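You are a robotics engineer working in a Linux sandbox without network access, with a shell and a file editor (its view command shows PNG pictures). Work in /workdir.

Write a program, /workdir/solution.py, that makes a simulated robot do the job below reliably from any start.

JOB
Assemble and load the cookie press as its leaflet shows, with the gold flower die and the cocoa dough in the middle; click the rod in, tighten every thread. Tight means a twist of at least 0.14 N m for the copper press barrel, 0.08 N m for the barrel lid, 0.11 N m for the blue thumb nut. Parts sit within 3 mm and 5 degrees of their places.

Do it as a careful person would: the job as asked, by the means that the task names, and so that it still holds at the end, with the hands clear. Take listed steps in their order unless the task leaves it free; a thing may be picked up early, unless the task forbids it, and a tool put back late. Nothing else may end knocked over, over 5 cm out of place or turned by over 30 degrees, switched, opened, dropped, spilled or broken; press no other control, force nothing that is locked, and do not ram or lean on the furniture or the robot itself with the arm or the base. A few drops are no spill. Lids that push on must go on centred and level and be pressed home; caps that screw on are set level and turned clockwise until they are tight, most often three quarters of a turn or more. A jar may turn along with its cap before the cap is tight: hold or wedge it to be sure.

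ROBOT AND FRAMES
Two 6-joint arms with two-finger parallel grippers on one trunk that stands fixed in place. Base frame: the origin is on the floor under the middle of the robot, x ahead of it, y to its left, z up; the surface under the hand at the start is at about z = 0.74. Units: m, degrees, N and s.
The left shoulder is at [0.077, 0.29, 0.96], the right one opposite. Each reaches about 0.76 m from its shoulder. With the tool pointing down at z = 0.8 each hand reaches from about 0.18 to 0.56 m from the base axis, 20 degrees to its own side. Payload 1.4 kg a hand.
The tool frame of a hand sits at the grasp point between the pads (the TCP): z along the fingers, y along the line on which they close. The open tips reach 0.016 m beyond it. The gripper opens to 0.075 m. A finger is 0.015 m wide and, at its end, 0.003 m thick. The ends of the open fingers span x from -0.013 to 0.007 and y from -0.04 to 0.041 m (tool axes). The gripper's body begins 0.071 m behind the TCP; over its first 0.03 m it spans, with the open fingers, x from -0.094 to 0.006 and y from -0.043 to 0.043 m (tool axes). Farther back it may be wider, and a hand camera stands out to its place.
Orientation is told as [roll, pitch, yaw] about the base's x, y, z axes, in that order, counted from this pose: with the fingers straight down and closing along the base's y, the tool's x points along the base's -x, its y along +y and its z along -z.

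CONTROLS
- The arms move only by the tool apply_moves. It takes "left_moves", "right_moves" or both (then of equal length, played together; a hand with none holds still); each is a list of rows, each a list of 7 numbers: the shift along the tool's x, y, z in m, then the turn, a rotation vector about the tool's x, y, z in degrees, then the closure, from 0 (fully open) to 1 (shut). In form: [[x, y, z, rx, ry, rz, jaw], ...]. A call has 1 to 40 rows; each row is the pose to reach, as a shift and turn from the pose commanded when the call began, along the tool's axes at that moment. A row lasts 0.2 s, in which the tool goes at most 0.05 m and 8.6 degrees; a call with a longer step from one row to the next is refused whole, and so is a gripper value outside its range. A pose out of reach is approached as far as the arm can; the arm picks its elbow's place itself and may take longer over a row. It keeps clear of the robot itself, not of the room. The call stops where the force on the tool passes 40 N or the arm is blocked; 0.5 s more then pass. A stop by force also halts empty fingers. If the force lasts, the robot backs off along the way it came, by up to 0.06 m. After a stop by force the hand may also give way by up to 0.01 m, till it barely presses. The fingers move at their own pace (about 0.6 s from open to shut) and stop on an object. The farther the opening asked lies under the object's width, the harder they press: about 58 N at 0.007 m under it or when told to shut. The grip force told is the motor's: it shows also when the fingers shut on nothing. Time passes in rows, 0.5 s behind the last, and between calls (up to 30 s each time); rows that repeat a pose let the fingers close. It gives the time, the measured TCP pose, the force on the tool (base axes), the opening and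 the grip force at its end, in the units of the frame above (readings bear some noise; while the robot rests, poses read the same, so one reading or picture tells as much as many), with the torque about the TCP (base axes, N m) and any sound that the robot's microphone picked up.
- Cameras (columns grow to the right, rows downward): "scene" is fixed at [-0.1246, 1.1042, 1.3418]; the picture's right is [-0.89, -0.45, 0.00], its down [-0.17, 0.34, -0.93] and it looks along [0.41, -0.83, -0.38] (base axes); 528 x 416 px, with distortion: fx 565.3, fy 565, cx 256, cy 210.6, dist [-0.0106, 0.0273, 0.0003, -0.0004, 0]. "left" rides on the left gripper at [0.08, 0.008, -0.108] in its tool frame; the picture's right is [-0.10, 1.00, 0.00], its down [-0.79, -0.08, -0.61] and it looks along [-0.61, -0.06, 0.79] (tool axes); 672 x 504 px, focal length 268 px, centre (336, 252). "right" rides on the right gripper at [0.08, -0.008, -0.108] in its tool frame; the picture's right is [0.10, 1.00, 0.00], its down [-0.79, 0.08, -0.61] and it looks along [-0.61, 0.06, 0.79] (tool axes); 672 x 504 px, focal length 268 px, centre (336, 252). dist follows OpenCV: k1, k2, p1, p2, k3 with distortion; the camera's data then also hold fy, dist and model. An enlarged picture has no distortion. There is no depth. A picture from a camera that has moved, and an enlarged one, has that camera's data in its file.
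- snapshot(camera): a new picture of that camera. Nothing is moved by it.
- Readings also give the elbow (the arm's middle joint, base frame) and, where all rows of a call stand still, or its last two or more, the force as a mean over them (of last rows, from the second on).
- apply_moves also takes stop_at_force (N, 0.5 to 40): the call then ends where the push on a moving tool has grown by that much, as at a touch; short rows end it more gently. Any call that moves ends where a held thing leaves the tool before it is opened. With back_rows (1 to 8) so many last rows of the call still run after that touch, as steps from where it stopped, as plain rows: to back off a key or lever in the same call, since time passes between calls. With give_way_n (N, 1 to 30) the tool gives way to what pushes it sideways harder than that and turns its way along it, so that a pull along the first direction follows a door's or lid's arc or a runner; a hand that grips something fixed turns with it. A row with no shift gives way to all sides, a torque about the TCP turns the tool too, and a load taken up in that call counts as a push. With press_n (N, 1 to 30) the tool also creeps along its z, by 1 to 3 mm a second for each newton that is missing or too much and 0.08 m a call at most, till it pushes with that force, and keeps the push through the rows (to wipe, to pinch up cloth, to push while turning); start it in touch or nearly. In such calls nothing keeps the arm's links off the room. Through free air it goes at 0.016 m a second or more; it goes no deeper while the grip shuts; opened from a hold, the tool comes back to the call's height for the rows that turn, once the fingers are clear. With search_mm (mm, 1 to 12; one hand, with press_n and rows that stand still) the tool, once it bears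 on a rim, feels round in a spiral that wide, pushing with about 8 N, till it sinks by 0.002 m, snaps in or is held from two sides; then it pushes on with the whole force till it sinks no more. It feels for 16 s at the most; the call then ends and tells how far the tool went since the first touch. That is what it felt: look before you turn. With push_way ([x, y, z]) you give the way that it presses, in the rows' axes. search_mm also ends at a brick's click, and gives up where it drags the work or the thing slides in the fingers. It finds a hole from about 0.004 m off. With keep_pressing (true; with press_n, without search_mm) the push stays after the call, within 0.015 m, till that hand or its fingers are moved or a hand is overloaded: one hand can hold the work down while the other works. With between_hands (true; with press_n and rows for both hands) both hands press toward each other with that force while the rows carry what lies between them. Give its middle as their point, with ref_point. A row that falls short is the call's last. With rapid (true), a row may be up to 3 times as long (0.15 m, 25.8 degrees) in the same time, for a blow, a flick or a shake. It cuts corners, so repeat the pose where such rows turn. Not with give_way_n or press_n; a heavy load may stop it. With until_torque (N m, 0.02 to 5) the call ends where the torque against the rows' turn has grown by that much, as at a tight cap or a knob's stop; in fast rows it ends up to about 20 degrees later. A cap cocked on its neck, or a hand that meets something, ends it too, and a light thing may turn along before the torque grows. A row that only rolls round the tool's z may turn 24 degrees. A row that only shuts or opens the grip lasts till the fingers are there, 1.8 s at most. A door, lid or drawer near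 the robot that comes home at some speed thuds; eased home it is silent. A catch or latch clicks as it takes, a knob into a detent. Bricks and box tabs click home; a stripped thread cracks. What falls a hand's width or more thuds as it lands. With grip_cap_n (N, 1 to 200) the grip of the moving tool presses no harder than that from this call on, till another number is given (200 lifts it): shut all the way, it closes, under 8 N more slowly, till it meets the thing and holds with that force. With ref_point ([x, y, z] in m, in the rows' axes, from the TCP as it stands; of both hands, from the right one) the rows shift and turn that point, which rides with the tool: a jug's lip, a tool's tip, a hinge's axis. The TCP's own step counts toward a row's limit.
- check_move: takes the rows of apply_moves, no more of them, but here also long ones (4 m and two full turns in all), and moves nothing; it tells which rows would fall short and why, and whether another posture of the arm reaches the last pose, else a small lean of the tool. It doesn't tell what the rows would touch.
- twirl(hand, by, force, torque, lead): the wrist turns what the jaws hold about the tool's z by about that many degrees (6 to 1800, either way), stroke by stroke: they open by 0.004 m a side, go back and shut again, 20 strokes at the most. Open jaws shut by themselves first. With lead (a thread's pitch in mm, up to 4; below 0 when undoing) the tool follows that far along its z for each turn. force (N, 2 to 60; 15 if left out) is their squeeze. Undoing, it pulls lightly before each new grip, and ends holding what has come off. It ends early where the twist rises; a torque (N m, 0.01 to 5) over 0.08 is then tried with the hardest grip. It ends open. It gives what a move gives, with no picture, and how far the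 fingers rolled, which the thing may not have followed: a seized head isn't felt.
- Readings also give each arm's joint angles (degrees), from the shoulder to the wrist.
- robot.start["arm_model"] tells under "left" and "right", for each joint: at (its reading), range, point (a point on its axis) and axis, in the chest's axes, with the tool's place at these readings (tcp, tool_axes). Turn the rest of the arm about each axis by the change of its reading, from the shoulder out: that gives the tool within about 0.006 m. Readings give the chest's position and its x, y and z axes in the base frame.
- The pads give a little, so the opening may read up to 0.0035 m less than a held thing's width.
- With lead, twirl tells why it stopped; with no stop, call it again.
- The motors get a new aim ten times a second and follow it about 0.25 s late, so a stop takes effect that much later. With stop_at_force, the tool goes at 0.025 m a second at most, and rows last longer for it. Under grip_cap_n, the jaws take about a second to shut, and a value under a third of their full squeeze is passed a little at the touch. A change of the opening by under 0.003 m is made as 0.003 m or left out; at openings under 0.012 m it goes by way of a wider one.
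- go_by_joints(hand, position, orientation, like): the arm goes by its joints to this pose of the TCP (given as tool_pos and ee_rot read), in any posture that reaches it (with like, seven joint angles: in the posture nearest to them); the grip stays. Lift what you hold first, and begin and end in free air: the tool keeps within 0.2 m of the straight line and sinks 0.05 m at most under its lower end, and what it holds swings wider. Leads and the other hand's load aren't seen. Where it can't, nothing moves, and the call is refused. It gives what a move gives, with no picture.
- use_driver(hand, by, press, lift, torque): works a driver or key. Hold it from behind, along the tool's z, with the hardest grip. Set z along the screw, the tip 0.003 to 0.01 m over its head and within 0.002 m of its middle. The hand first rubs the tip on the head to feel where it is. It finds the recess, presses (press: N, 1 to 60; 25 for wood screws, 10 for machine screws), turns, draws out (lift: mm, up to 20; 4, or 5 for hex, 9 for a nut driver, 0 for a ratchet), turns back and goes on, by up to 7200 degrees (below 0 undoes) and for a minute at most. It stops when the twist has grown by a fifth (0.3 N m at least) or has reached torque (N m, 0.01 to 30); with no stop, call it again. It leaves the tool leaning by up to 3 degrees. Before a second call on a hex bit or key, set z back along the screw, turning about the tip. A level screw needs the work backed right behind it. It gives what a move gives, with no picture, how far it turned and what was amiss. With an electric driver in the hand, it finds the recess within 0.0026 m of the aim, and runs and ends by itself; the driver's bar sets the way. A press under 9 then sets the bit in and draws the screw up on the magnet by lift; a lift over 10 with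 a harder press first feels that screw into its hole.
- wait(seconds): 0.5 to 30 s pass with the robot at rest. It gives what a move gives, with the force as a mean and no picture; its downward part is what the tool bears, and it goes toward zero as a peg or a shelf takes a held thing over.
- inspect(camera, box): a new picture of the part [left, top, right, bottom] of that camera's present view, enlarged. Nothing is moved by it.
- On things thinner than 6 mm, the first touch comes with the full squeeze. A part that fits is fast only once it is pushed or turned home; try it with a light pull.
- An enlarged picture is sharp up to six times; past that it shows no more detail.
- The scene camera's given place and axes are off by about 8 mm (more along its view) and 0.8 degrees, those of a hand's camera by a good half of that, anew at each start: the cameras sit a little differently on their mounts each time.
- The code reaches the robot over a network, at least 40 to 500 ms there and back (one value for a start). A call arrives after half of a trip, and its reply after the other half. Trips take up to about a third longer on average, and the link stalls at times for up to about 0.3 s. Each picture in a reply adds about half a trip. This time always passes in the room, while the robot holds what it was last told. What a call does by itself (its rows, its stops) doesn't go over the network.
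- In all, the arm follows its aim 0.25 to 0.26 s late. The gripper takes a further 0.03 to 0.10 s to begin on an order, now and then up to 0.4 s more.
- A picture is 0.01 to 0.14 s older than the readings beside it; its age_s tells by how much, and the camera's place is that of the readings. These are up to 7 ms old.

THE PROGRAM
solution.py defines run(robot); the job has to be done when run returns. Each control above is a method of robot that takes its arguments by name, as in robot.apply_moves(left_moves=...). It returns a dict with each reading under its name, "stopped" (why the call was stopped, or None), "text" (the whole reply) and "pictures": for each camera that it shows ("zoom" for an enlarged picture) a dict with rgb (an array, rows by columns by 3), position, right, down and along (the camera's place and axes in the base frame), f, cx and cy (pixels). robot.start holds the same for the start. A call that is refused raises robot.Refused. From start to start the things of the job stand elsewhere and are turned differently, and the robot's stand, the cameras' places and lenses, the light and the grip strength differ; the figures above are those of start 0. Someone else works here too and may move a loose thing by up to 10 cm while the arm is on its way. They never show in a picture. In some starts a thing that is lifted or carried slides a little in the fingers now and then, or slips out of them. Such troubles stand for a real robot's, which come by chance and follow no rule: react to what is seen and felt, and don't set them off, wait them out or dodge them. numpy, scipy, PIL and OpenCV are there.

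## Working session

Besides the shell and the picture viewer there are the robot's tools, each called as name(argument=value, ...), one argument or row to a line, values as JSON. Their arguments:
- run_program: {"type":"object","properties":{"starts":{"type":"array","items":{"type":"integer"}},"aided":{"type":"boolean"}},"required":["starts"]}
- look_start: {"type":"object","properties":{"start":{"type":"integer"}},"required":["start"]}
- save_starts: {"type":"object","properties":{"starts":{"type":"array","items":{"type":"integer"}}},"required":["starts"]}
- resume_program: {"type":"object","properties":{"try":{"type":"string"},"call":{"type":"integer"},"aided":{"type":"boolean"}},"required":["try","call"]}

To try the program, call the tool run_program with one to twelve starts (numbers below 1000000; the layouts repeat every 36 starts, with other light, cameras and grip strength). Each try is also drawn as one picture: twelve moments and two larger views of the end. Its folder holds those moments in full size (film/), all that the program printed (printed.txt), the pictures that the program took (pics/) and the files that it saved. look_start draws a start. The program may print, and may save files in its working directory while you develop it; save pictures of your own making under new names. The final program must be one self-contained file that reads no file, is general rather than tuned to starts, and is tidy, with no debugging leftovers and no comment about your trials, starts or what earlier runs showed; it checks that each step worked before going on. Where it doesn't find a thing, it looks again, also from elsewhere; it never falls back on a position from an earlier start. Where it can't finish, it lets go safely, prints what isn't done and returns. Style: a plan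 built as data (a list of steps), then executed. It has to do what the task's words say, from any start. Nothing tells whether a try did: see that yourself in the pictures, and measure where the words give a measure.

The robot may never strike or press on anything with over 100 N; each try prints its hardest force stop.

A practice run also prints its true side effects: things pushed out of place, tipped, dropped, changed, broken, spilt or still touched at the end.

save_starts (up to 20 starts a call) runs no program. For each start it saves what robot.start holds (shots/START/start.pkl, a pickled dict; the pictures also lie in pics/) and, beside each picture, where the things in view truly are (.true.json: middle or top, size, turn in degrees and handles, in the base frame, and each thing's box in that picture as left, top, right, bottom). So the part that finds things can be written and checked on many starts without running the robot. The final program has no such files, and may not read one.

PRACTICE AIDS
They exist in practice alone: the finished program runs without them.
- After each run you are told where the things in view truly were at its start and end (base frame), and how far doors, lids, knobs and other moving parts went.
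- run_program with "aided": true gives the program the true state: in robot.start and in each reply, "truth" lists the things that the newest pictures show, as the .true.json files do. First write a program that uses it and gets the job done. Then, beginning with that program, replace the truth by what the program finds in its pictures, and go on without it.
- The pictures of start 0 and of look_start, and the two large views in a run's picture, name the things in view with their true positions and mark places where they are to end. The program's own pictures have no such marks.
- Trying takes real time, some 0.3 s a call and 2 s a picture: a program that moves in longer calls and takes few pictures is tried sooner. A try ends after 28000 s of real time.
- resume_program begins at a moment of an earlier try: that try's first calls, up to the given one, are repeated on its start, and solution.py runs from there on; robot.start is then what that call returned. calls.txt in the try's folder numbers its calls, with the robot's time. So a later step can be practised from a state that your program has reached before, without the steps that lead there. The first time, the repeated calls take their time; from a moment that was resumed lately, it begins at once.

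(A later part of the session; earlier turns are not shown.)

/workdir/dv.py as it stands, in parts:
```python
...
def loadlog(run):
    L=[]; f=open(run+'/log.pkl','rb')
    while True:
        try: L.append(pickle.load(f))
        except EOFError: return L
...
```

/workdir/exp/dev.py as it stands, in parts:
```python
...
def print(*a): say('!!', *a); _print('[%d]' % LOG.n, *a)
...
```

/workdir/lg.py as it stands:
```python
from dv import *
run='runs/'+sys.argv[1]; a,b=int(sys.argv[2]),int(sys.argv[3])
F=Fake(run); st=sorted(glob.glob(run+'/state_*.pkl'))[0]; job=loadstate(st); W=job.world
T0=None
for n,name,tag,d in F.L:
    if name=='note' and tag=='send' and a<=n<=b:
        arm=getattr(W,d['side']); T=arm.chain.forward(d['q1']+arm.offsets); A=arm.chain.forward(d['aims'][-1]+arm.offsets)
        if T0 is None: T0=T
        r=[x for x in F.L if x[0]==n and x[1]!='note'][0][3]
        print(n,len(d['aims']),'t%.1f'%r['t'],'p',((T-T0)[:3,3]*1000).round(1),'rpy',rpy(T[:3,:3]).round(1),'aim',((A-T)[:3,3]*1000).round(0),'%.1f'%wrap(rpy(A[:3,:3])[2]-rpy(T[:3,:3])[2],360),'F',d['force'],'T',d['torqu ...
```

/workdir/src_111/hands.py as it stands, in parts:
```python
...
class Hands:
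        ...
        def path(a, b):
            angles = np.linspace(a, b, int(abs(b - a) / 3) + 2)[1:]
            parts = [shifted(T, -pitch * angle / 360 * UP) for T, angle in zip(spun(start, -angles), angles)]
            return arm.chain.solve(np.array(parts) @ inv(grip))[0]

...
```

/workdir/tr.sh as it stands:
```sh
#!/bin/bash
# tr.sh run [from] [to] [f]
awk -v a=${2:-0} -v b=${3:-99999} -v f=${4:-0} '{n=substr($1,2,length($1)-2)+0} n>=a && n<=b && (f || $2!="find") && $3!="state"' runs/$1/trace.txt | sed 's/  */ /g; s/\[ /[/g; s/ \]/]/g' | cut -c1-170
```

```bash
cd /workdir && ./tr.sh 111_start117 476 483 1 | cut -c1-150; python3 lg.py 111_start117 459 483 | cut -c1-150; grep -h "flick bottom" -c runs/11[01]_start*/trace.txt | tr '\n' ' '; echo
```

```text
[476] flick bottom -19.2
[477] flick bottom -19.9
[478] flick bottom -20.6
[479] flick bottom -21.3
[480] flick bottom -22.0
[481] flick bottom -22.7
[482] HEARD heard: snap, crash
[482] flick bottom -23.4
[482] == step 11 insert lid
[482] Traceback (most recent call last):
[483] !! Not done from insert lid
459 33 t788.2 p [0. 0. 0.] rpy [  0.1  -0.2 -24.6] aim [-4.  1.  1.] -0.2 F [ 2.2 -0.2 -0.5] T [-0.03 -0.02 -0.01] w31.8 
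460 14 t791.9 p [-14.4 597.7 -18.3] rpy [ -0.5   0.1 -14.9] aim [-1. -2. -0.] -0.0 F [ 0.3  0.5 -0.8] T [ 0.02  0.01 -0.06] w37.8 
463 1 t794.2 p [-14.8 599.5 -21.3] rpy [  0.1   1.2 -15. ] aim [-0.  1. -2.] 0.0 F [-2.7  1.  -0.9] T [-0.08  0.04 -0.02] w37.8 
464 1 t795.2 p [-14.5 599.2 -19.7] rpy [ -0.2   0.6 -14.9] aim [-0. -1.  3.] -0.1 F [ 2.  -2.   0.5] T [0.06 0.01 0.05] w37.8 
465 1 t796.3 p [-14.5 599.2 -19.4] rpy [ -0.1   0.5 -14.9] aim [ 1. -0. -0.] -0.0 F [-0.6  0.6 -0.2] T [-0.01 -0.04 -0.02] w37.8 
466 6 t798.4 p [-12.1 597.9  34.2] rpy [ -0.2  -0.1 -15. ] aim [-2.  1.  3.] 0.1 F [-0.5  0.7  0.3] T [ 0.   -0.05 -0.02] w37.8 
467 6 t800.5 p [ -9.  597.   32.5] rpy [ -0.2   0.  -15. ] aim [-5.  2.  4.] 0.1 F [ 0.1  0.5 -0.5] T [-0.01 -0.05  0.01] w37.8 
468 6 t802.5 p [-10.  597.4  33.2] rpy [ -0.1   0.2 -15. ] aim [-4.  2.  3.] 0.1 F [ 0.2  0.1 -0.2] T [ 0.02 -0.1  -0.01] w37.8 
469 6 t804.6 p [-10.8 598.3  32.5] rpy [ -0.2  -0.3 -14.8] aim [-3.  1.  3.] -0.1 F [-1.6  0.2 -0.3] T [ 0.  -0.1  0. ] w37.8 
470 6 t806.6 p [ -9.6 598.3  30.8] rpy [ -0.2   0.1 -14.8] aim [-4.  1.  4.] -0.1 F [-0.8 -1.6 -0.3] T [-0.04 -0.08  0.  ] w37.8 
471 6 t808.7 p [-10.7 597.8  30.6] rpy [ -0.2  -0.3 -15. ] aim [-3.  1.  3.] 0.1 F [-0.5 -0.1  0.3] T [-0.05 -0.06  0.  ] w37.8 
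472 6 t810.7 p [-12.6 599.2  28.4] rpy [ -0.2  -0.3 -14.8] aim [-1. -0.  5.] -0.1 F [-0.4 -0.5  0.8] T [-0.05 -0.06 -0.03] w37.8 
473 6 t812.8 p [-10.5 598.2  28.6] rpy [ -0.2   0.  -14.9] aim [-3.  1.  4.] -0.0 F [ 0.1 -0.4  0.7] T [-0.03 -0.1   0.  ] w37.8 
474 6 t814.8 p [ -9.7 597.7  26.9] rpy [ -0.2   0.1 -14.9] aim [-4.  1.  5.] -0.0 F [ 0.  -0.1 -0.4] T [-0.01 -0.11 -0.02] w37.8 
475 6 t816.9 p [ -9.9 597.2  28.9] rpy [ -0.2  -0.3 -15. ] aim [-4.  2.  2.] 0.1 F [-0.5  0.   1.1] T [-0.04 -0.1  -0.02] w37.8 
476 6 t818.9 p [ -8.3 597.1  26.1] rpy [ -0.2  -0.1 -14.9] aim [-6.  2.  4.] -0.0 F [-1.2 -1.2 -0.5] T [-0.02 -0.05  0.  ] w37.8 
477 6 t821.0 p [ -9.9 597.5  26.5] rpy [ -0.3  -0.5 -15. ] aim [-4.  2.  3.] 0.1 F [-0.7  0.3  0.4] T [-0.05 -0.08 -0.03] w37.8 
478 6 t823.1 p [ -8.4 596.4  29.3] rpy [ -0.3  -0.6 -15. ] aim [-5.  3. -0.] 0.1 F [0.2 0.9 0.2] T [-0.06 -0.13  0.  ] w37.8 
479 6 t825.1 p [ -9.2 595.6  25.6] rpy [ -0.3  -0.4 -15. ] aim [-5.  3.  3.] 0.1 F [0.2 1.1 0.6] T [-0.03 -0.05 -0.03] w37.8 
480 6 t827.1 p [-11.4 596.8  27.2] rpy [ -0.3  -0.5 -15. ] aim [-2.  2.  0.] 0.1 F [-0.9  0.2  1.5] T [-0.03 -0.11 -0.03] w37.8 
481 6 t829.2 p [-11.8 597.4  26.7] rpy [ -0.3  -0.6 -14.9] aim [-2.  2.  0.] -0.0 F [-0.9  0.6  1.2] T [-0.02 -0.1   0.01] w37.8 
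482 6 t831.2 p [ -9.5 596.8  19.4] rpy [  0.    0.2 -15. ] aim [-4.  2.  7.] 0.1 F [-0.7  0.5  0.6] T [ 0.04 -0.07  0.  ] w37.8 heard: snap, crash
483 14 t834.9 p [ -0.3 809.3  -2.1] rpy [ 0.6  0.1 24.9] aim [-1.  2. -4.] -0.0 F [-0.1 -0.3  1.9] T [-0.02  0.01  0.03] w37.8 
15 20 0 13 16 18 18 13 17 19 14 15 0 19 0 17 17 16 0 15 15 0 14 16 
```

```bash
cd /workdir && cat src/planner.py src/sight.py
```

```text
# --- Choosing arms, grasps and places ---------------------------------------------------------------------------------

# Tool poses, counted from the foot, in which a hand holds the rod from the side.
HOLDS = np.array([pose(0.158 * UP, hand_axes(yaw, -lean)) @ pose([0, 0, -0.008])
                  for yaw in range(0, 360, 10) for lean in (86, 92)])
HOLD_WAY = 0.06


def azimuth(way):
    return math.degrees(math.atan2(way[1], way[0]))


class Move:
    """One way to carry a part: the arm, the part's pose as it is taken, the grasp, and the pose it is brought to."""

    def __init__(self, cost, arm=None, start=None, grasp=None, end=None):
        self.cost, self.arm, self.start, self.grasp, self.end = cost, arm, start, grasp, end


class Planner:
    """Chooses arms, grasps and places."""

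    def __init__(self, world):
        self.world = world
        self.site = None

    def awkwardness(self, arm, tools, rise, width, ignore=()):
        """A cost for each tool pose; infinite where it, or the pose that much above it, is out of the question."""
        flat = tools.reshape(-1, 4, 4)
        both = np.stack([flat, flat + pose(rise * UP) - np.eye(4)])
        q, room = arm.chain.solve(both)
        room = room.min(0)
        sight = np.linspace(PAD, arm.mount[:3, 3], 8)[1:5]
        cost = np.full(len(flat), np.inf)
        fit = np.flatnonzero((room > 0.05) & (flat[:, 2, 2] < 0.1))
        if len(fit):
            clear = self.world.clearance(arm, q[:, fit], width, ignore=ignore, alone=True).min(0)
            lean = np.degrees(np.arccos(-flat[fit, 2, 2].clip(-1, 1)))
            camera = (both[1, fit] @ arm.mount)[:, 0, 3]
            farther = both[1, fit]
            farther[:, :2, 3] += 0.01 * unit(farther[:, :2, 3] - arm.base[:2])
            points = carried(flat[fit], sight)
            blind = np.any([other.distance(points).min(1) < 0.003 for other in self.world.standing(ignore)], 0)
            tight = 0.02 / np.maximum(clear, 0.001) + 0.15 / room[fit] + 6 * (arm.chain.solve(farther)[1] < 0.03)
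            bent = (lean / 20) ** 2 + 0.3 * q[0, fit, 5] ** 2 + 0.7 * (q[0, fit, 4] - math.pi / 2) ** 2
            cost[fit] = np.where(clear > 0.003, tight + bent + 100 * np.maximum(0.18 - camera, 0) + 3 * blind, np.inf)
        for goal in self.world.shunned:
            cost += 8 * (np.linalg.norm((both - goal)[..., :3, :] * [1, 1, 1, 20], axis=(-1, -2)).min(0) < 0.7)
        return cost.reshape(tools.shape[:-2])

    def handling(self, arm, thing, T):
        """For each of the part's grasps: the cost of holding it at T, and the best turn of T about its own axis."""
        part = PARTS[thing.name]
        poses = T @ part.turns
        ignore = [thing] + (self.world.pressed if self.world.on_press(thing.middle(T)) else [])
        cost = self.awkwardness(arm, poses @ part.grasps[:, None], part.rise, opening_for(thing), ignore) + part.dislike
        return cost.min(1), poses[np.arange(len(poses)), cost.argmin(1)]

    def fitting(self, arm, thing, ends):
        """For each of the part's grasps: the cost of putting it into the press, and the best pose at its entry."""
        part = PARTS[thing.name]
        rise = max(self.world.top() - ends[0, 2, 3], 0) + 0.012
        cost = self.awkwardness(arm, ends @ part.grasps[:, None], rise, part.opening, [thing] + self.world.pressed)
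        cost[~part.fit] = np.inf
        return cost.min(1), ends[cost.argmin(1)]

    def best_move(self, thing, starts, ends):
        """The cheapest pairing of what handling or fitting gave for each arm."""
        moves = [Move(here[k] + there[k], arm, start[k], grasp, end[k])
                 for arm, (here, start), (there, end) in zip(self.world.arms, starts, ends)
                 for k, grasp in enumerate(PARTS[thing.name].grasps)]
        return min(moves, key=lambda move: move.cost)

    def each_arm(self, method, *arguments):
        return [method(arm, *arguments) for arm in self.world.arms]

    def free_spots(self, thing, obstacles, margin, edge, spacing):
        """Points of the table that keep a margin from the obstacles, and a distance from its edge."""
        points = GRID[::spacing, ::spacing].reshape(-1, 2)
        points = np.c_[points, np.full(len(points), TABLE + 0.003)]
        room = np.min([other.distance(points) for other in obstacles if other is not thing], 0)
        return points[(self.world.inside(points) > edge) & (room > margin)] - 0.003 * UP

    def lies(self, thing, worker):
        """Poses on free spots of the table, handy for the working arm, in which a part can be left."""
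        half = {"barrel": 0.03, "handle": 0.03}.get(thing.name, thing.body[0][0].radius)
        spots = self.free_spots(thing, self.world.standing(), half + 0.018, half + 0.033, 6)
        spots = spots[np.linalg.norm(spots - self.site, axis=1) > 0.09 + half]
        far = [np.linalg.norm(spots - arm.base, axis=1) for arm in (worker, self.world.other(worker))]
        order, chosen = np.argsort(np.abs(far[0] - 0.4) + np.maximum(far[1] - 0.48, 0) * 0.5), []
        for spot in spots[order]:
            if len(chosen) < 14 and all(np.linalg.norm(spot - other) > 0.035 for other in chosen):
                chosen.append(spot)
        if thing.name not in ("barrel", "handle"):
            return [pose(spot) for spot in chosen]
        flat = LOOKS[thing.name].lies[0]
        yaws = np.arange(-90, 91, 30)
        found = [T @ flat for spot in chosen for T in spun(pose(spot), azimuth(worker.base - spot) + yaws)]
        others = self.world.standing([thing])
        return [T for T in found if min(other.distance(thing.corners(T)).min() for other in others) > 0.012
                and self.world.inside(thing.corners(T)).min() > 0.025]

    def detour(self, thing, worker, ends):
        """The best move to a free spot from which the part can be brought to the ends; its cost counts both legs."""
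        starts, best = self.each_arm(self.handling, thing, thing.T), Move(np.inf)
        for lie in self.lies(thing, worker):
            there = self.each_arm(self.handling, thing, lie)
            move = self.best_move(thing, starts, there)
            move.cost = 3.5 + 0.3 * move.cost + self.best_move(thing, there, ends).cost
            best = min(best, move, key=lambda move: move.cost)
        return best

    def free_way(self, arm, thing, length):
        """The level shift of that length that leaves most room to a hand, and to a thing that may come along."""
        ways = length * np.array([heading(angle) for angle in range(0, 360, 30)])
        ignore = [thing, arm.held] + self.world.pressed
        corners = thing.corners() + ways[:, None]
        room = np.min([other.distance(corners).min(1) for other in self.world.standing(ignore)], 0)
        costs = self.awkwardness(arm, np.array([shifted(arm.tool, way) for way in ways]), 0, arm.width, ignore)
        return ways[np.argmin(np.minimum(costs, 100) + 0.1 / np.maximum(room, 0.001))]

    def sweep(self, arm, thing, point, other=None, margin=0.002):
        """The widest range of yaws, clockwise, through which a hand can turn a part at a point.

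        other gives the joint angles of the other arm if it is near."""
        yaws = azimuth(point - arm.base) + np.arange(140, -141, -5)
        q, room = arm.chain.solve(spun(pose(point), yaws) @ THREADS[thing.name].grasp)
        width = PARTS[thing.name].opening
        ignore = [thing] + [near for near in self.world.standing()
                            if np.linalg.norm((near.middle() - point)[:2]) < 0.03]
        good = (room > 0.03 + 6 * margin) & (self.world.clearance(arm, q, width, ignore=ignore, alone=True) > 0.012)
        if other is not None:
            good &= self.world.apart(arm, q, width, other) > 0.012
        runs, count = ndimage.label(good)
        return yaws[runs == np.argmax(np.bincount(runs[good]))][1:-1] if count else yaws[:0]

    def hold(self, worker, point, handles, margin=0.002):
        """For each yaw of the handle: the cost and the pose of the other hand's best hold of the rod.

        The fingers pass under the handle only from its side."""
        holder, nut = self.world.other(worker), self.world.named("nut")
        tools, costs = pose(point) @ HOLDS, np.full(len(HOLDS), np.inf)
        q, room = holder.chain.solve(np.stack([tools @ pose([0, 0, -back]) for back in (0, 0.02, HOLD_WAY)]))
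        gone = [thing for thing in self.world.things if thing.name in PARTS]
        for k in np.flatnonzero(room.min(0) > 0.03 + 3 * margin):
            clear = self.world.clearance(holder, q[:, k], PARTS["rod"].opening, ignore=gone, alone=True).min()
            strokes = self.sweep(worker, nut, point + PARTS["nut"].rest * UP, q[0, k], margin) if clear > margin else []
            if len(strokes) > 8 + 500 * margin:
                bent = 0.7 * (q[0, k, 4] - math.pi / 2) ** 2
                costs[k] = 80 / len(strokes) + 0.15 / room[:, k].min() + 0.01 / clear + bent
        askew = np.abs(wrap(np.subtract.outer(handles, [azimuth(tool[:3, 2]) for tool in tools]) + 90, 180))
        costs = np.where(askew < 30, costs + (askew / 18) ** 2, np.inf)
        return costs.min(1), tools[costs.argmin(1)]

    def worst_hold(self, worker, site):
        """The cost of holding the rod at a site, however its square comes to be turned; more where room is scant."""
        for margin, penalty in ((0.01, 0), (0.004, 6)):
            cost = self.hold(worker, site, np.arange(0, 180, 10), margin)[0].reshape(2, -1).min(0).max()
            if np.isfinite(cost):
                break
        return cost + penalty

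    def reach(self, thing, worker, parts, site=None):
        """The cost of taking a part when its turn comes: with those before it gone, and the press at the site.

        The rod cannot be put down on the way, so the same hand has to get it into the press."""
        world, now = self.world, self.world.things
        world.things = [other for other in now if other.name != "foot" and other not in parts[:parts.index(thing)]]
        if site is not None:
            world.things.append(Thing("press", pose(site), [FOOT] if thing.name in ("die", "barrel") else WHOLE_PRESS))
        costs = []
        for arm in world.arms:
            cost = self.handling(arm, thing, thing.T)[0]
            if thing.name == "rod" and site is not None:
                ends = pose(site + PARTS["rod"].entry * UP) @ TURNS @ PARTS["rod"].grasps[:, None]
                fitting = self.awkwardness(arm, ends, 0.02, 0.02, world.things[-1:]).min(1)
                cost = cost + fitting - 4 * (arm is not worker)
            costs.append(cost.min() + 4 * (arm is not worker))
        world.things = now
        return min(*costs, np.inf if thing.name == "rod" and site is not None else 60)

    def choose_site(self):
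        """Where the press is built, by which arm, and the parts that have to be cleared away from there first."""
        world = self.world
        foot = world.named("foot")
        parts = [thing for name in list(PARTS)[1:] for thing in world.things if thing.name == name]
        loose = [thing for thing in parts if thing.name in ("barrel", "piston", "lid", "handle", "nut")]
        spots = self.free_spots(foot, [thing for thing in world.things if thing not in loose], 0.052, 0.052, 4)
        crowd = sum(np.clip((0.1 - thing.distance(spots + 0.005 * UP)) / 0.03, 0, 1.5) for thing in loose)
        ranked = []
        for worker in world.arms:
            far = [np.linalg.norm((spots - arm.base)[:, :2], axis=1) for arm in (worker, world.other(worker))]
            cost = (((far[0] - 0.3) / 0.035) ** 2 + (np.maximum(0.54 - far[1], 0) / 0.03) ** 2
                    + (np.maximum(far[1] - 0.68, 0) / 0.03) ** 2)
            cost += np.maximum(0.3 - spots[:, 0], 0) / 0.03 + np.maximum(0.08 - world.inside(spots), 0) / 0.02
            ranked += [(own + more, own, worker, spot) for own, more, spot in zip(cost, crowd, spots) if own < 12]
        workers = {entry[2] for entry in ranked}
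        unhindered = {(thing, arm): self.reach(thing, arm, parts) for thing in parts for arm in workers}
        best, tried = (np.inf,), []
        for _, cost, worker, spot in sorted(ranked, key=first):
            if len(tried) >= 14 and np.isfinite(best[0]) or any(np.linalg.norm(spot - other) < 0.02 for other in tried):
                continue
            tried.append(spot)
            cost += self.worst_hold(worker, spot)
            setting = spun(pose(spot), SPINS) @ PARTS["foot"].grasps[1]
            cost += 0.3 * self.awkwardness(worker, setting, 0.03, 0.073, loose + [foot]).min()
            in_the_way = []
            for thing in parts if np.isfinite(cost) else []:
                reach = self.reach(thing, worker, parts, spot)
                hindered = reach > unhindered[thing, worker] + 5 or thing.distance(spot + 0.005 * UP) < 0.062
                if thing in loose and hindered:
                    in_the_way.append(thing)
                cost += 0.4 * (unhindered[thing, worker] + 6 if thing in in_the_way else reach)
            best = min(best, (cost, spot, worker, in_the_way), key=first)
        if not np.isfinite(best[0]):
            raise Trouble("there is no room to build the press")
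        self.site = best[1]
        return best[2:]


def opening_for(thing):
    return 0.06 if thing.name == "handle" else PARTS[thing.name].opening


# --- Finding things by their colour -----------------------------------------------------------------------------------

CELL = 0.003
GRID = np.dstack(np.meshgrid(np.arange(0.12, 0.9, CELL), np.arange(-0.42, 0.68, CELL), indexing="ij"))


def over(value, limit, softness=0.06):
    return 0.5 + 0.5 * np.tanh((value - limit) / softness)


def from_above(picture, height):
    """The picture laid on a level plane: colours and weights.

    The colours are the logs of red/green, blue/green and brightness, with those of the table taken off."""
    if height not in picture.maps:
        points = np.dstack([GRID, np.full(GRID.shape[:2], TABLE + height)])
        seen = apply(inv(picture.T), points)
        pixels = picture.project(seen)
        shown = picture.shows(pixels) & (seen[..., 2] > 0.03) & ~picture.hides(pixels)
        far = np.linalg.norm(seen, axis=-1)
        weight = shown * ((picture.T[2, 3] - TABLE) / far) ** 3 * 0.3 / far
        r, g, b = np.moveaxis(np.log(picture.sample(picture.smooth(), pixels) + 8), -1, 0)
        colour = np.dstack([r - g, b - g, (r + g + b) / 3])
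        middle = shown & (np.abs(GRID - [0.43, 0.15]) < [0.17, 0.28]).all(-1)
        colour -= np.median(colour[middle], 0) if middle.sum() > 300 else np.nan
        picture.maps[height] = np.float16(np.nan_to_num(colour)), np.float16(weight * np.isfinite(colour[..., 0]))
    return picture.maps[height]


def colour_map(pictures, height, test):
    """How far each cell passes a colour test, over all the pictures, and how well it was seen."""
    passed = weight = np.float32(0)
    for picture in pictures:
        colour, own = map(np.float32, from_above(picture, height))
        passed, weight = passed + test(*np.moveaxis(colour, -1, 0)) * own, weight + own
    return passed / (weight + 1e-3), weight


def patches(pictures, look, count, near=None):
    """Level poses (best first) at which a patch of the look's colour and size stands out from what is round it."""
    share, _ = colour_map(pictures, look.height, look.colour)
    length, width = look.size
    half = int((length / 2 + 0.02) / CELL)
    offsets = np.dstack(np.mgrid[-half:half + 1, -half:half + 1]) * CELL
    yaws = np.radians(np.arange(0, 180, 1 / length if length > width else 180))
    scores = []
    for yaw in yaws:
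        along, across = np.moveaxis(np.abs(offsets @ rot(yaw * UP)[:2, :2]), -1, 0)
        out = np.hypot(np.maximum(along - (length - width) / 2, 0), across) - width / 2
        inside, rim = out < -0.001, (out > 0.004) & (out < 0.016)
        scores.append(cv2.filter2D(share, -1, (inside / inside.sum() - rim / rim.sum()).astype(np.float32)))
    best, way = np.max(scores, 0), np.argmax(scores, 0)
    if near is not None:
        best[np.linalg.norm(GRID - near[0][:2], axis=-1) > near[1]] = 0
    found = []
    while len(found) < count and best.max() > 0.15:
        at = np.unravel_index(best.argmax(), best.shape)
        found.append((pose([*GRID[at], TABLE], rot(yaws[way[at]] * UP)), best[at]))
        best[np.linalg.norm(GRID - GRID[at], axis=-1) < 0.4 * length + 0.01] = 0
    return found


class Look:
    """How a thing shows from above: a test of its colour, its size and the height it shows at (mm), the least merit
    with which a patch counts as this thing, and the ways it may lie."""

    def __init__(self, colour, size, height, least, lies=(np.eye(4),)):
        self.colour, self.least, self.lies = colour, least, lies
        self.size, self.height = np.array(size) / 1000, height / 1000


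def blue(r, b, light):
    return over(b - r, 0.45)


def wooden(r, b, light):
    return over(r - b, 0.35) * over(-r, -0.36)


def bare(r, b, light):
    return over(-abs(r - b), -0.07, 0.02) * over(light, -0.7)


def lying(radius, length, slope):
    """The two ways in which a round thing lies along x, with its own x down."""
    flat = pose([0, 0, radius], rot([0, math.radians(90 - slope), 0])) @ pose([0, 0, -length / 2])
    return flat, pose(axes=rot(math.pi * UP)) @ flat


LOOKS = {
    "foot": Look(blue, (80, 80), 12, 0.57),
    "lid": Look(blue, (56, 56), 12, 0.57),
    "nut": Look(blue, (27, 27), 12, 0.65),
    "die holder": Look(lambda r, b, light: over(r - b, 0.12) / 2 + over(r - b, 0.35) / 2, (248, 60), 12, 0.64),
    "die": Look(lambda r, b, light: over(-b - r, 0.3), (47, 47), 25, 0.6),
    "plate": Look(lambda r, b, light: np.clip(0.4 + 2.5 * light + 2 * np.clip(r - b, -0.2, 0.2), -0.5, 1),
                  (164, 164), 10, 0.7),
    "cocoa": Look(lambda r, b, light: over(r, 0.19) * over(-light, 0.22, 0.1), (39, 39), 25, 0.78),
    "honey": Look(lambda r, b, light: over(-b, 0.22) * over(light, -0.15, 0.1), (39, 39), 25, 0.7),
    "barrel": Look(lambda r, b, light: over(r, 0.33) * over(-b, 0.22), (118, 50), 25, 0.6, lying(0.0252, 0.112, 1.5)),
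    "rod holder": Look(wooden, (62, 62), 25, 0.8, spun(np.eye(4), range(0, 90, 10))),
    "handle": Look(lambda r, b, light: over(r, 0.17) * over(-light, 0.05, 0.1), (88, 20), 12, 0.74),
    "piston": Look(lambda r, b, light: np.clip(0.5 + 1.5 * light, -1, 1.5) * over(-abs(r - b), -0.2),
                   (41, 41), 12, 0.62),
}
```

```bash
cd /workdir && cat lg.py; ls -d runs/1{06,10,11}_* | wc -l; ls runs/111_start117 | grep -v fit_ | tr '\n' ' '; sed -n 1,200p exp/dev.py | head -120
```

```text
from dv import *
run='runs/'+sys.argv[1]; a,b=int(sys.argv[2]),int(sys.argv[3])
F=Fake(run); st=sorted(glob.glob(run+'/state_*.pkl'))[0]; job=loadstate(st); W=job.world
T0=None
for n,name,tag,d in F.L:
    if name=='note' and tag=='send' and a<=n<=b:
        arm=getattr(W,d['side']); T=arm.chain.forward(d['q1']+arm.offsets); A=arm.chain.forward(d['aims'][-1]+arm.offsets)
        if T0 is None: T0=T
        r=[x for x in F.L if x[0]==n and x[1]!='note'][0][3]
        print(n,len(d['aims']),'t%.1f'%r['t'],'p',((T-T0)[:3,3]*1000).round(1),'rpy',rpy(T[:3,:3]).round(1),'aim',((A-T)[:3,3]*1000).round(0),'%.1f'%wrap(rpy(A[:3,:3])[2]-rpy(T[:3,:3])[2],360),'F',d['force'],'T',d['torque'],'w%.1f'%(r[d['side']+'_width']*1000),' '.join(l for l in r['text'].splitlines() if 'heard' in l))
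36
calls.txt film film.png log.pkl pics printed.txt solution.py state_01.pkl state_02.pkl state_03.pkl state_04.pkl state_05.pkl state_06.pkl state_07.pkl state_08.pkl state_09.pkl state_10.pkl state_11.pkl trace.txt 

import pickle, time, base64, zlib, os
np.set_printoptions(precision=2, suppress=True, linewidth=200)
class Logged:
    def __init__(self, robot):
        self._r = robot; self.Refused = robot.Refused; self.start = robot.start
        self._f = open('log.pkl', 'wb'); self.n = 0; self.t = 0; self.truth = robot.start.get('truth')
        self._put('start', {}, robot.start)
    def _put(self, name, kw, r):
        r = dict(r); r['pictures'] = {k: {a: b for a, b in v.items() if a != 'rgb'} for k, v in (r.get('pictures') or {}).items()}
        pickle.dump((self.n, name, kw, r), self._f); self._f.flush()
    def note(self, tag, data):
        pickle.dump((self.n, 'note', tag, data), self._f); self._f.flush()
    def __getattr__(self, name):
        f = getattr(self._r, name)
        def call(**kw):
            t0 = time.time(); r = f(**kw); r['real'] = time.time() - t0; self.n += 1; self.t = r.get('t', self.t); self._put(name, kw, r); [say('  HEARD', l) for l in r['text'].splitlines() if 'heard' in l]; r['stopped'] and say('  STOPPED', r['stopped']); self.truth = r.get('truth', self.truth); return r
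        return call
def say(*a):
    with open('trace.txt', 'a') as f: _print('[%d]' % LOG.n, *a, file=f)
_print = print
def print(*a): say('!!', *a); _print('[%d]' % LOG.n, *a)
NAMES = {'cookie press foot': 'foot', 'flower die': 'die', 'star die': 'other die', 'ribbon die': 'other die', 'honey dough round': 'honey',
         'cocoa dough round': 'cocoa', 'press piston': 'piston', 'press handle': 'handle', 'copper press barrel': 'barrel', 'piston rod': 'rod',
         'barrel lid': 'lid', 'blue thumb nut': 'nut', 'dough plate': 'plate', 'rod holder': 'rod holder', 'die holder': 'die holder'}
def true_things(truth):
    out = []; had = set()
    for t in truth:
        n = NAMES.get(t['name']); key = (t['name'], tuple(t['centre']))
        if not n or key in had: continue
        had.add(key)
        th = Thing(n); c = np.array(t['centre']); R = rot(UP * math.radians(t['yaw']))
        if n == 'barrel':
            R = R @ rot(UP * math.pi) @ rot([0, math.radians(88.5), 0]); th.T = pose([c[0], c[1], 0.7652] - 0.056 * R[:, 2], R)
        else:
            z = {'die': .76, 'other die': .76, 'honey': .7437, 'cocoa': .7437, 'rod': .748}.get(n, .74)
            th.T = pose([c[0], c[1], z], R @ rot(UP * math.pi / 2) if n == 'die holder' else R)
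        out.append(th)
    return out
def tell_truth(*names):
    LOG.snapshot(camera='scene')
    for t in LOG.truth or []:
        if NAMES.get(t['name']) in names: say('   true', NAMES[t['name']], t['centre'], 'yaw', t['yaw'], 'tilt', t.get('tilt'), t.get('foot_top_z'))
def draw(pic, solids, covers=(), img=None, col=(255, 0, 255)):
    img = pic.rgb.copy() if img is None else img
    o, P, t = visible_edges(pic, solids, covers, spacing=6)
    if len(o):
        for x, y in edge_pixels(pic, [T for _, T in solids], o, P, t)[0]: cv2.circle(img, (int(x * 16), int(y * 16)), 14, col, -1, cv2.LINE_AA, 4)
    return img
_find = World.find
def find(self, picture, thing, spread, *a, **kw):
    guess = kw.get('guess'); guess = self.pose_of(thing) if guess is None else guess
    fit = _find(self, picture, thing, spread, *a, **kw)
    if not hasattr(picture, 'n'): picture.n = LOG.n
    LOG.note('find', dict(n=picture.n, name=thing.name, C=picture.T, guess=guess, T=fit and fit.T, support=fit and fit.support, tool=picture.arm.tool, side=picture.arm.side, width=picture.arm.width, spread=spread))
    if fit and picture.zoom > 1.05 and not (kw.get('only') or len(a) > 3):
        picture.drawn = draw(picture, thing.solids(inv(picture.T) @ fit.T), self.covers(picture, thing), getattr(picture, 'drawn', None), (0, 255, 0) if thing.grip is not None else (255, 0, 255))
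        cv2.imwrite('fit_%03d.jpg' % picture.n, picture.drawn[..., ::-1])
        if VERBOSE: say('  find', thing.name, 'sup %.2f seen %.0f' % (fit.support, fit.seen * 1000), 'shift', (thing.middle(fit.T) - thing.middle(guess)) * 1000, 'turn', np.degrees(rotvec(fit.T[:3, :3] @ guess[:3, :3].T)))
    return fit
World.find = find
VERBOSE = True
class Saver(pickle.Pickler):
    def persistent_id(self, o):
        if isinstance(o, Logged): return ('robot',)
        if isinstance(o, (Turned, Block, Part)) :
            for k, v in globals().items():
                if v is o: return ('global', k)
            for k, v in PARTS.items():
                if v is o: return ('part', k)
        if isinstance(o, Picture): return ('none',)
        if isinstance(o, type) and globals().get(o.__name__) is o and o.__module__ == World.__module__: return ('global', o.__name__)
class Loader(pickle.Unpickler):
    def persistent_load(self, p):
        return LOG if p[0] == 'robot' else None if p[0] == 'none' else PARTS[p[1]] if p[0] == 'part' else globals()[p[1]]
def save_state(job, tag):
    with open('state_%s.pkl' % tag, 'wb') as f: Saver(f, 2).dump((LOG.n, job))
    say('== state', tag, 't %.0f real %.0f s' % (LOG.t, time.time() - T0))
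def load_state():
    import io
    n, job = Loader(io.BytesIO(zlib.decompress(base64.b64decode(STATE)))).load(); LOG.n = n
    job.__dict__.setdefault('lost', None); job.world.__dict__.setdefault('shunned', [])
    return job
def begin(robot):
    global LOG, T0
    LOG = Logged(robot); T0 = time.time()
    return LOG
_send = Arm.send
def send(self, aims, **options):
    before = self.reading, self.aim, self.adrift
    _send(self, aims, **options)
    LOG.note('send', dict(side=self.side, q0=before[0], aim0=before[1], adrift=before[2], aims=aims, q1=self.reading, options=options, force=self.force, torque=self.torque, held=self.held and self.held.name))
Arm.send = send

def traced(cls, name, show):
    f = getattr(cls, name)
    def g(self, *a, **kw):
        r = f(self, *a, **kw)
        say(' ', name, *show(self, r, *a, **kw)); return r
    setattr(cls, name, g)
traced(Hands, 'take', lambda s, r, thing, move: (thing.name, move.arm.side, 'cost %.1f lean %.0f' % (move.cost, tilt(move.start @ move.grasp @ pose(axes=FINGERS_DOWN))), 'w %.1f f %.1f' % (move.arm.width * 1000, move.arm.squeeze),
       'grip err', (inv(thing.grip) @ inv(move.grasp))[:3, 3] * 1000, np.degrees(rotvec((inv(thing.grip) @ inv(move.grasp))[:3, :3]))))
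traced(Hands, 'lower', lambda s, r, arm, start, end, step: ('from %.1f to %.1f reached %.1f' % tuple((z - TABLE) * 1000 for z in (start[2, 3], end[2, 3], s.world.pose_of(arm.held)[2, 3])), 'off', (arm.held.T - end)[:2, 3] * 1000, 'tilt %.1f' % tilt(arm.held.T), 'F', arm.force))
traced(Hands, 'twist', lambda s, r, arm, thing, grip, angles, push, limit: (thing.name, 'asked %.0f screwed %.0f' % (angles[-1], thing.screwed), 'result', r, 'tq', arm.torque, 'F', arm.force, 'w %.1f' % (arm.width * 1000)))
traced(Hands, 'sight', lambda s, r, arm: (arm.held.name, 'shift', r * 1000, 'at', (s.world.pose_of(arm.held) - s.world.pressed[0].T)[:3, 3] * 1000))
traced(Hands, 'feel_rod', lambda s, r, arm, picture: ('pad at %.1f' % (apply(inv(arm.held.grip), PAD)[2] * 1000),))
traced(Job, 'prod', lambda s, r, die: (r,))
traced(Job, 'caught', lambda s, r, arm: (r,))
traced(Job, 'in_place', lambda s, r, thing, arm=None: (thing.name, r, (inv(s.foot.T) @ thing.T)[:3, 3] * 1000, 'tilt %.1f' % tilt(inv(s.foot.T) @ thing.T)))
traced(Planner, 'choose_site', lambda s, r: (r[0].side, s.site, [t.name for t in r[1]]))
traced(Job, 'read_square', lambda s, r, arm, rod: ('yaw %.1f' % (azimuth(rod.T[:3, 0]) % 90),))
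traced(Job, 'level', lambda s, r, arm, thing: (thing.name, '%.1f' % (r * 1000), 'tilt %.1f' % tilt(thing.T)))
traced(Arm, 'flick', lambda s, r, bottom: ('bottom %.1f' % ((apply(bottom, PALM_POINT)[2] - TABLE - 0.215) * 1000),))
def dev_run(robot, first=0, last=len(PLAN)):
    import traceback
    robot = begin(robot)
    job = load_state() if STATE else Job(robot)
    for count, (action, name) in list(enumerate(PLAN))[first:last]:
        try:
```

```bash
cd /workdir && cat > t100.py <<'EOF'
from dv import *
import re
for run in sorted(glob.glob('runs/1[01][016]_start*')):
    if not os.path.exists(run+'/log.pkl'): continue
    ns=[int(m) for m in re.findall(r'\[(\d+)\]\s+flick bottom',open(run+'/trace.txt').read())]
    if not ns: continue
    L=loadlog(run)
    rows=[]
    for n,name,kw,r in L:
        if name=='apply_moves' and n in ns:
            side='left' if 'left_moves' in kw else 'right'
            rows.append((n,r[side+'_tool_pos'][2]*1000,r['t'],'snap' in r['text'],'crash' in r['text']))
    z=np.array([x[1] for x in rows]); z=z+0.7*np.arange(len(z)); z-=np.median(z)
    print(run[5:],side[0],len(z),' '.join('%.0f'%v for v in z), 'CRASH' if rows[-1][4] else '')
EOF
python3 t100.py
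```

```text
106_start100 l 17 -3 1 0 -5 -3 2 7 -7 0 -2 -0 -2 -0 4 3 0 2 
106_start101 l 19 -5 -4 5 4 2 -4 -3 -3 2 -1 -6 2 0 1 -0 -0 4 0 4 
106_start102 l 21 4 5 -2 -2 -4 -4 7 0 -4 4 -3 -2 2 -6 -3 2 2 -1 2 4 4 
106_start103 l 15 -2 -1 2 -6 -2 1 2 -3 -2 0 3 5 0 1 1 
106_start92 l 21 1 -0 -1 0 0 2 -1 -1 -2 -3 -0 -1 1 -1 0 2 2 0 -0 2 3 
106_start93 l 18 -2 -1 -5 2 -4 -6 2 1 0 1 -0 1 1 -0 -0 -2 3 2 
106_start94 l 17 -1 -2 -1 1 -2 0 1 -0 -3 3 6 0 -1 4 2 1 3 
106_start95 l 18 -4 3 1 0 -2 -1 3 -2 -0 -1 -3 -3 1 2 8 3 4 -1 
106_start96 l 19 -3 -3 -1 -3 4 1 0 1 -3 2 4 -2 5 -5 3 0 -2 1 -4 
106_start97 l 20 -4 0 -2 1 -1 -1 -2 -3 -0 -1 -2 1 1 2 1 1 3 -1 0 0 
106_start98 l 17 2 0 -5 0 -3 2 0 3 -2 -4 -5 -6 0 -4 2 -8 1 
106_start99 l 15 -5 -2 5 5 -0 -3 -1 4 4 0 0 -4 -0 0 1 
110_start104 l 15 3 0 -1 -3 -1 0 3 3 0 -0 2 -0 1 -3 -4 
110_start105 l 20 0 0 -1 -2 1 -1 -3 1 2 -0 -1 3 0 -2 2 -3 -0 2 1 -1 
110_start107 l 13 -3 -3 2 0 -2 -2 -1 -2 2 2 2 3 6 
110_start108 l 16 -5 1 6 -4 -9 2 6 -4 -3 2 -6 1 -1 7 5 -1 
110_start109 l 18 0 -0 -1 -1 -5 -1 4 -3 3 -3 -5 1 0 1 1 0 3 -2 
110_start110 l 18 -4 -0 3 -6 1 4 11 7 -2 1 -1 0 3 -2 -1 -0 3 -4 
110_start111 l 13 -3 6 1 1 -0 6 2 -5 -0 -1 2 -1 0 
110_start112 l 17 2 -1 -2 -0 -2 0 -1 0 2 -1 5 -1 -1 3 5 2 2 
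110_start113 l 19 0 -1 0 -3 -0 0 -1 -0 1 1 0 -1 -1 0 3 0 0 -3 -0 
110_start114 l 14 -1 -2 -1 0 0 -2 2 -3 2 4 0 -1 0 2 
110_start115 l 15 -0 -1 -3 1 0 1 0 -0 0 0 -2 3 1 -0 -2 
111_start111 l 19 -0 -3 6 2 -2 -2 1 5 -3 -1 -1 0 -0 -2 2 5 1 3 0 
111_start117 l 17 0 -1 0 0 -1 -0 -2 -1 -2 1 -1 0 4 0 3 3 -4 CRASH
111_start118 l 17 -2 -1 -1 -2 -2 0 -2 -2 0 0 -1 0 1 1 3 2 2 
111_start119 l 16 -1 -3 1 -2 0 -5 -2 -1 1 1 -2 3 0 3 -0 3 
111_start121 l 15 -1 -4 -2 1 0 0 0 2 -6 1 -4 1 0 -3 -5 
111_start122 l 15 -0 5 1 0 -0 -0 0 -1 -1 3 1 3 1 -0 1 
111_start124 l 14 9 2 0 0 2 -1 -0 -1 -2 -1 -3 4 0 -6 
111_start125 l 16 3 5 -1 3 -4 -2 2 -9 -7 -4 0 1 4 8 -0 -2 
```

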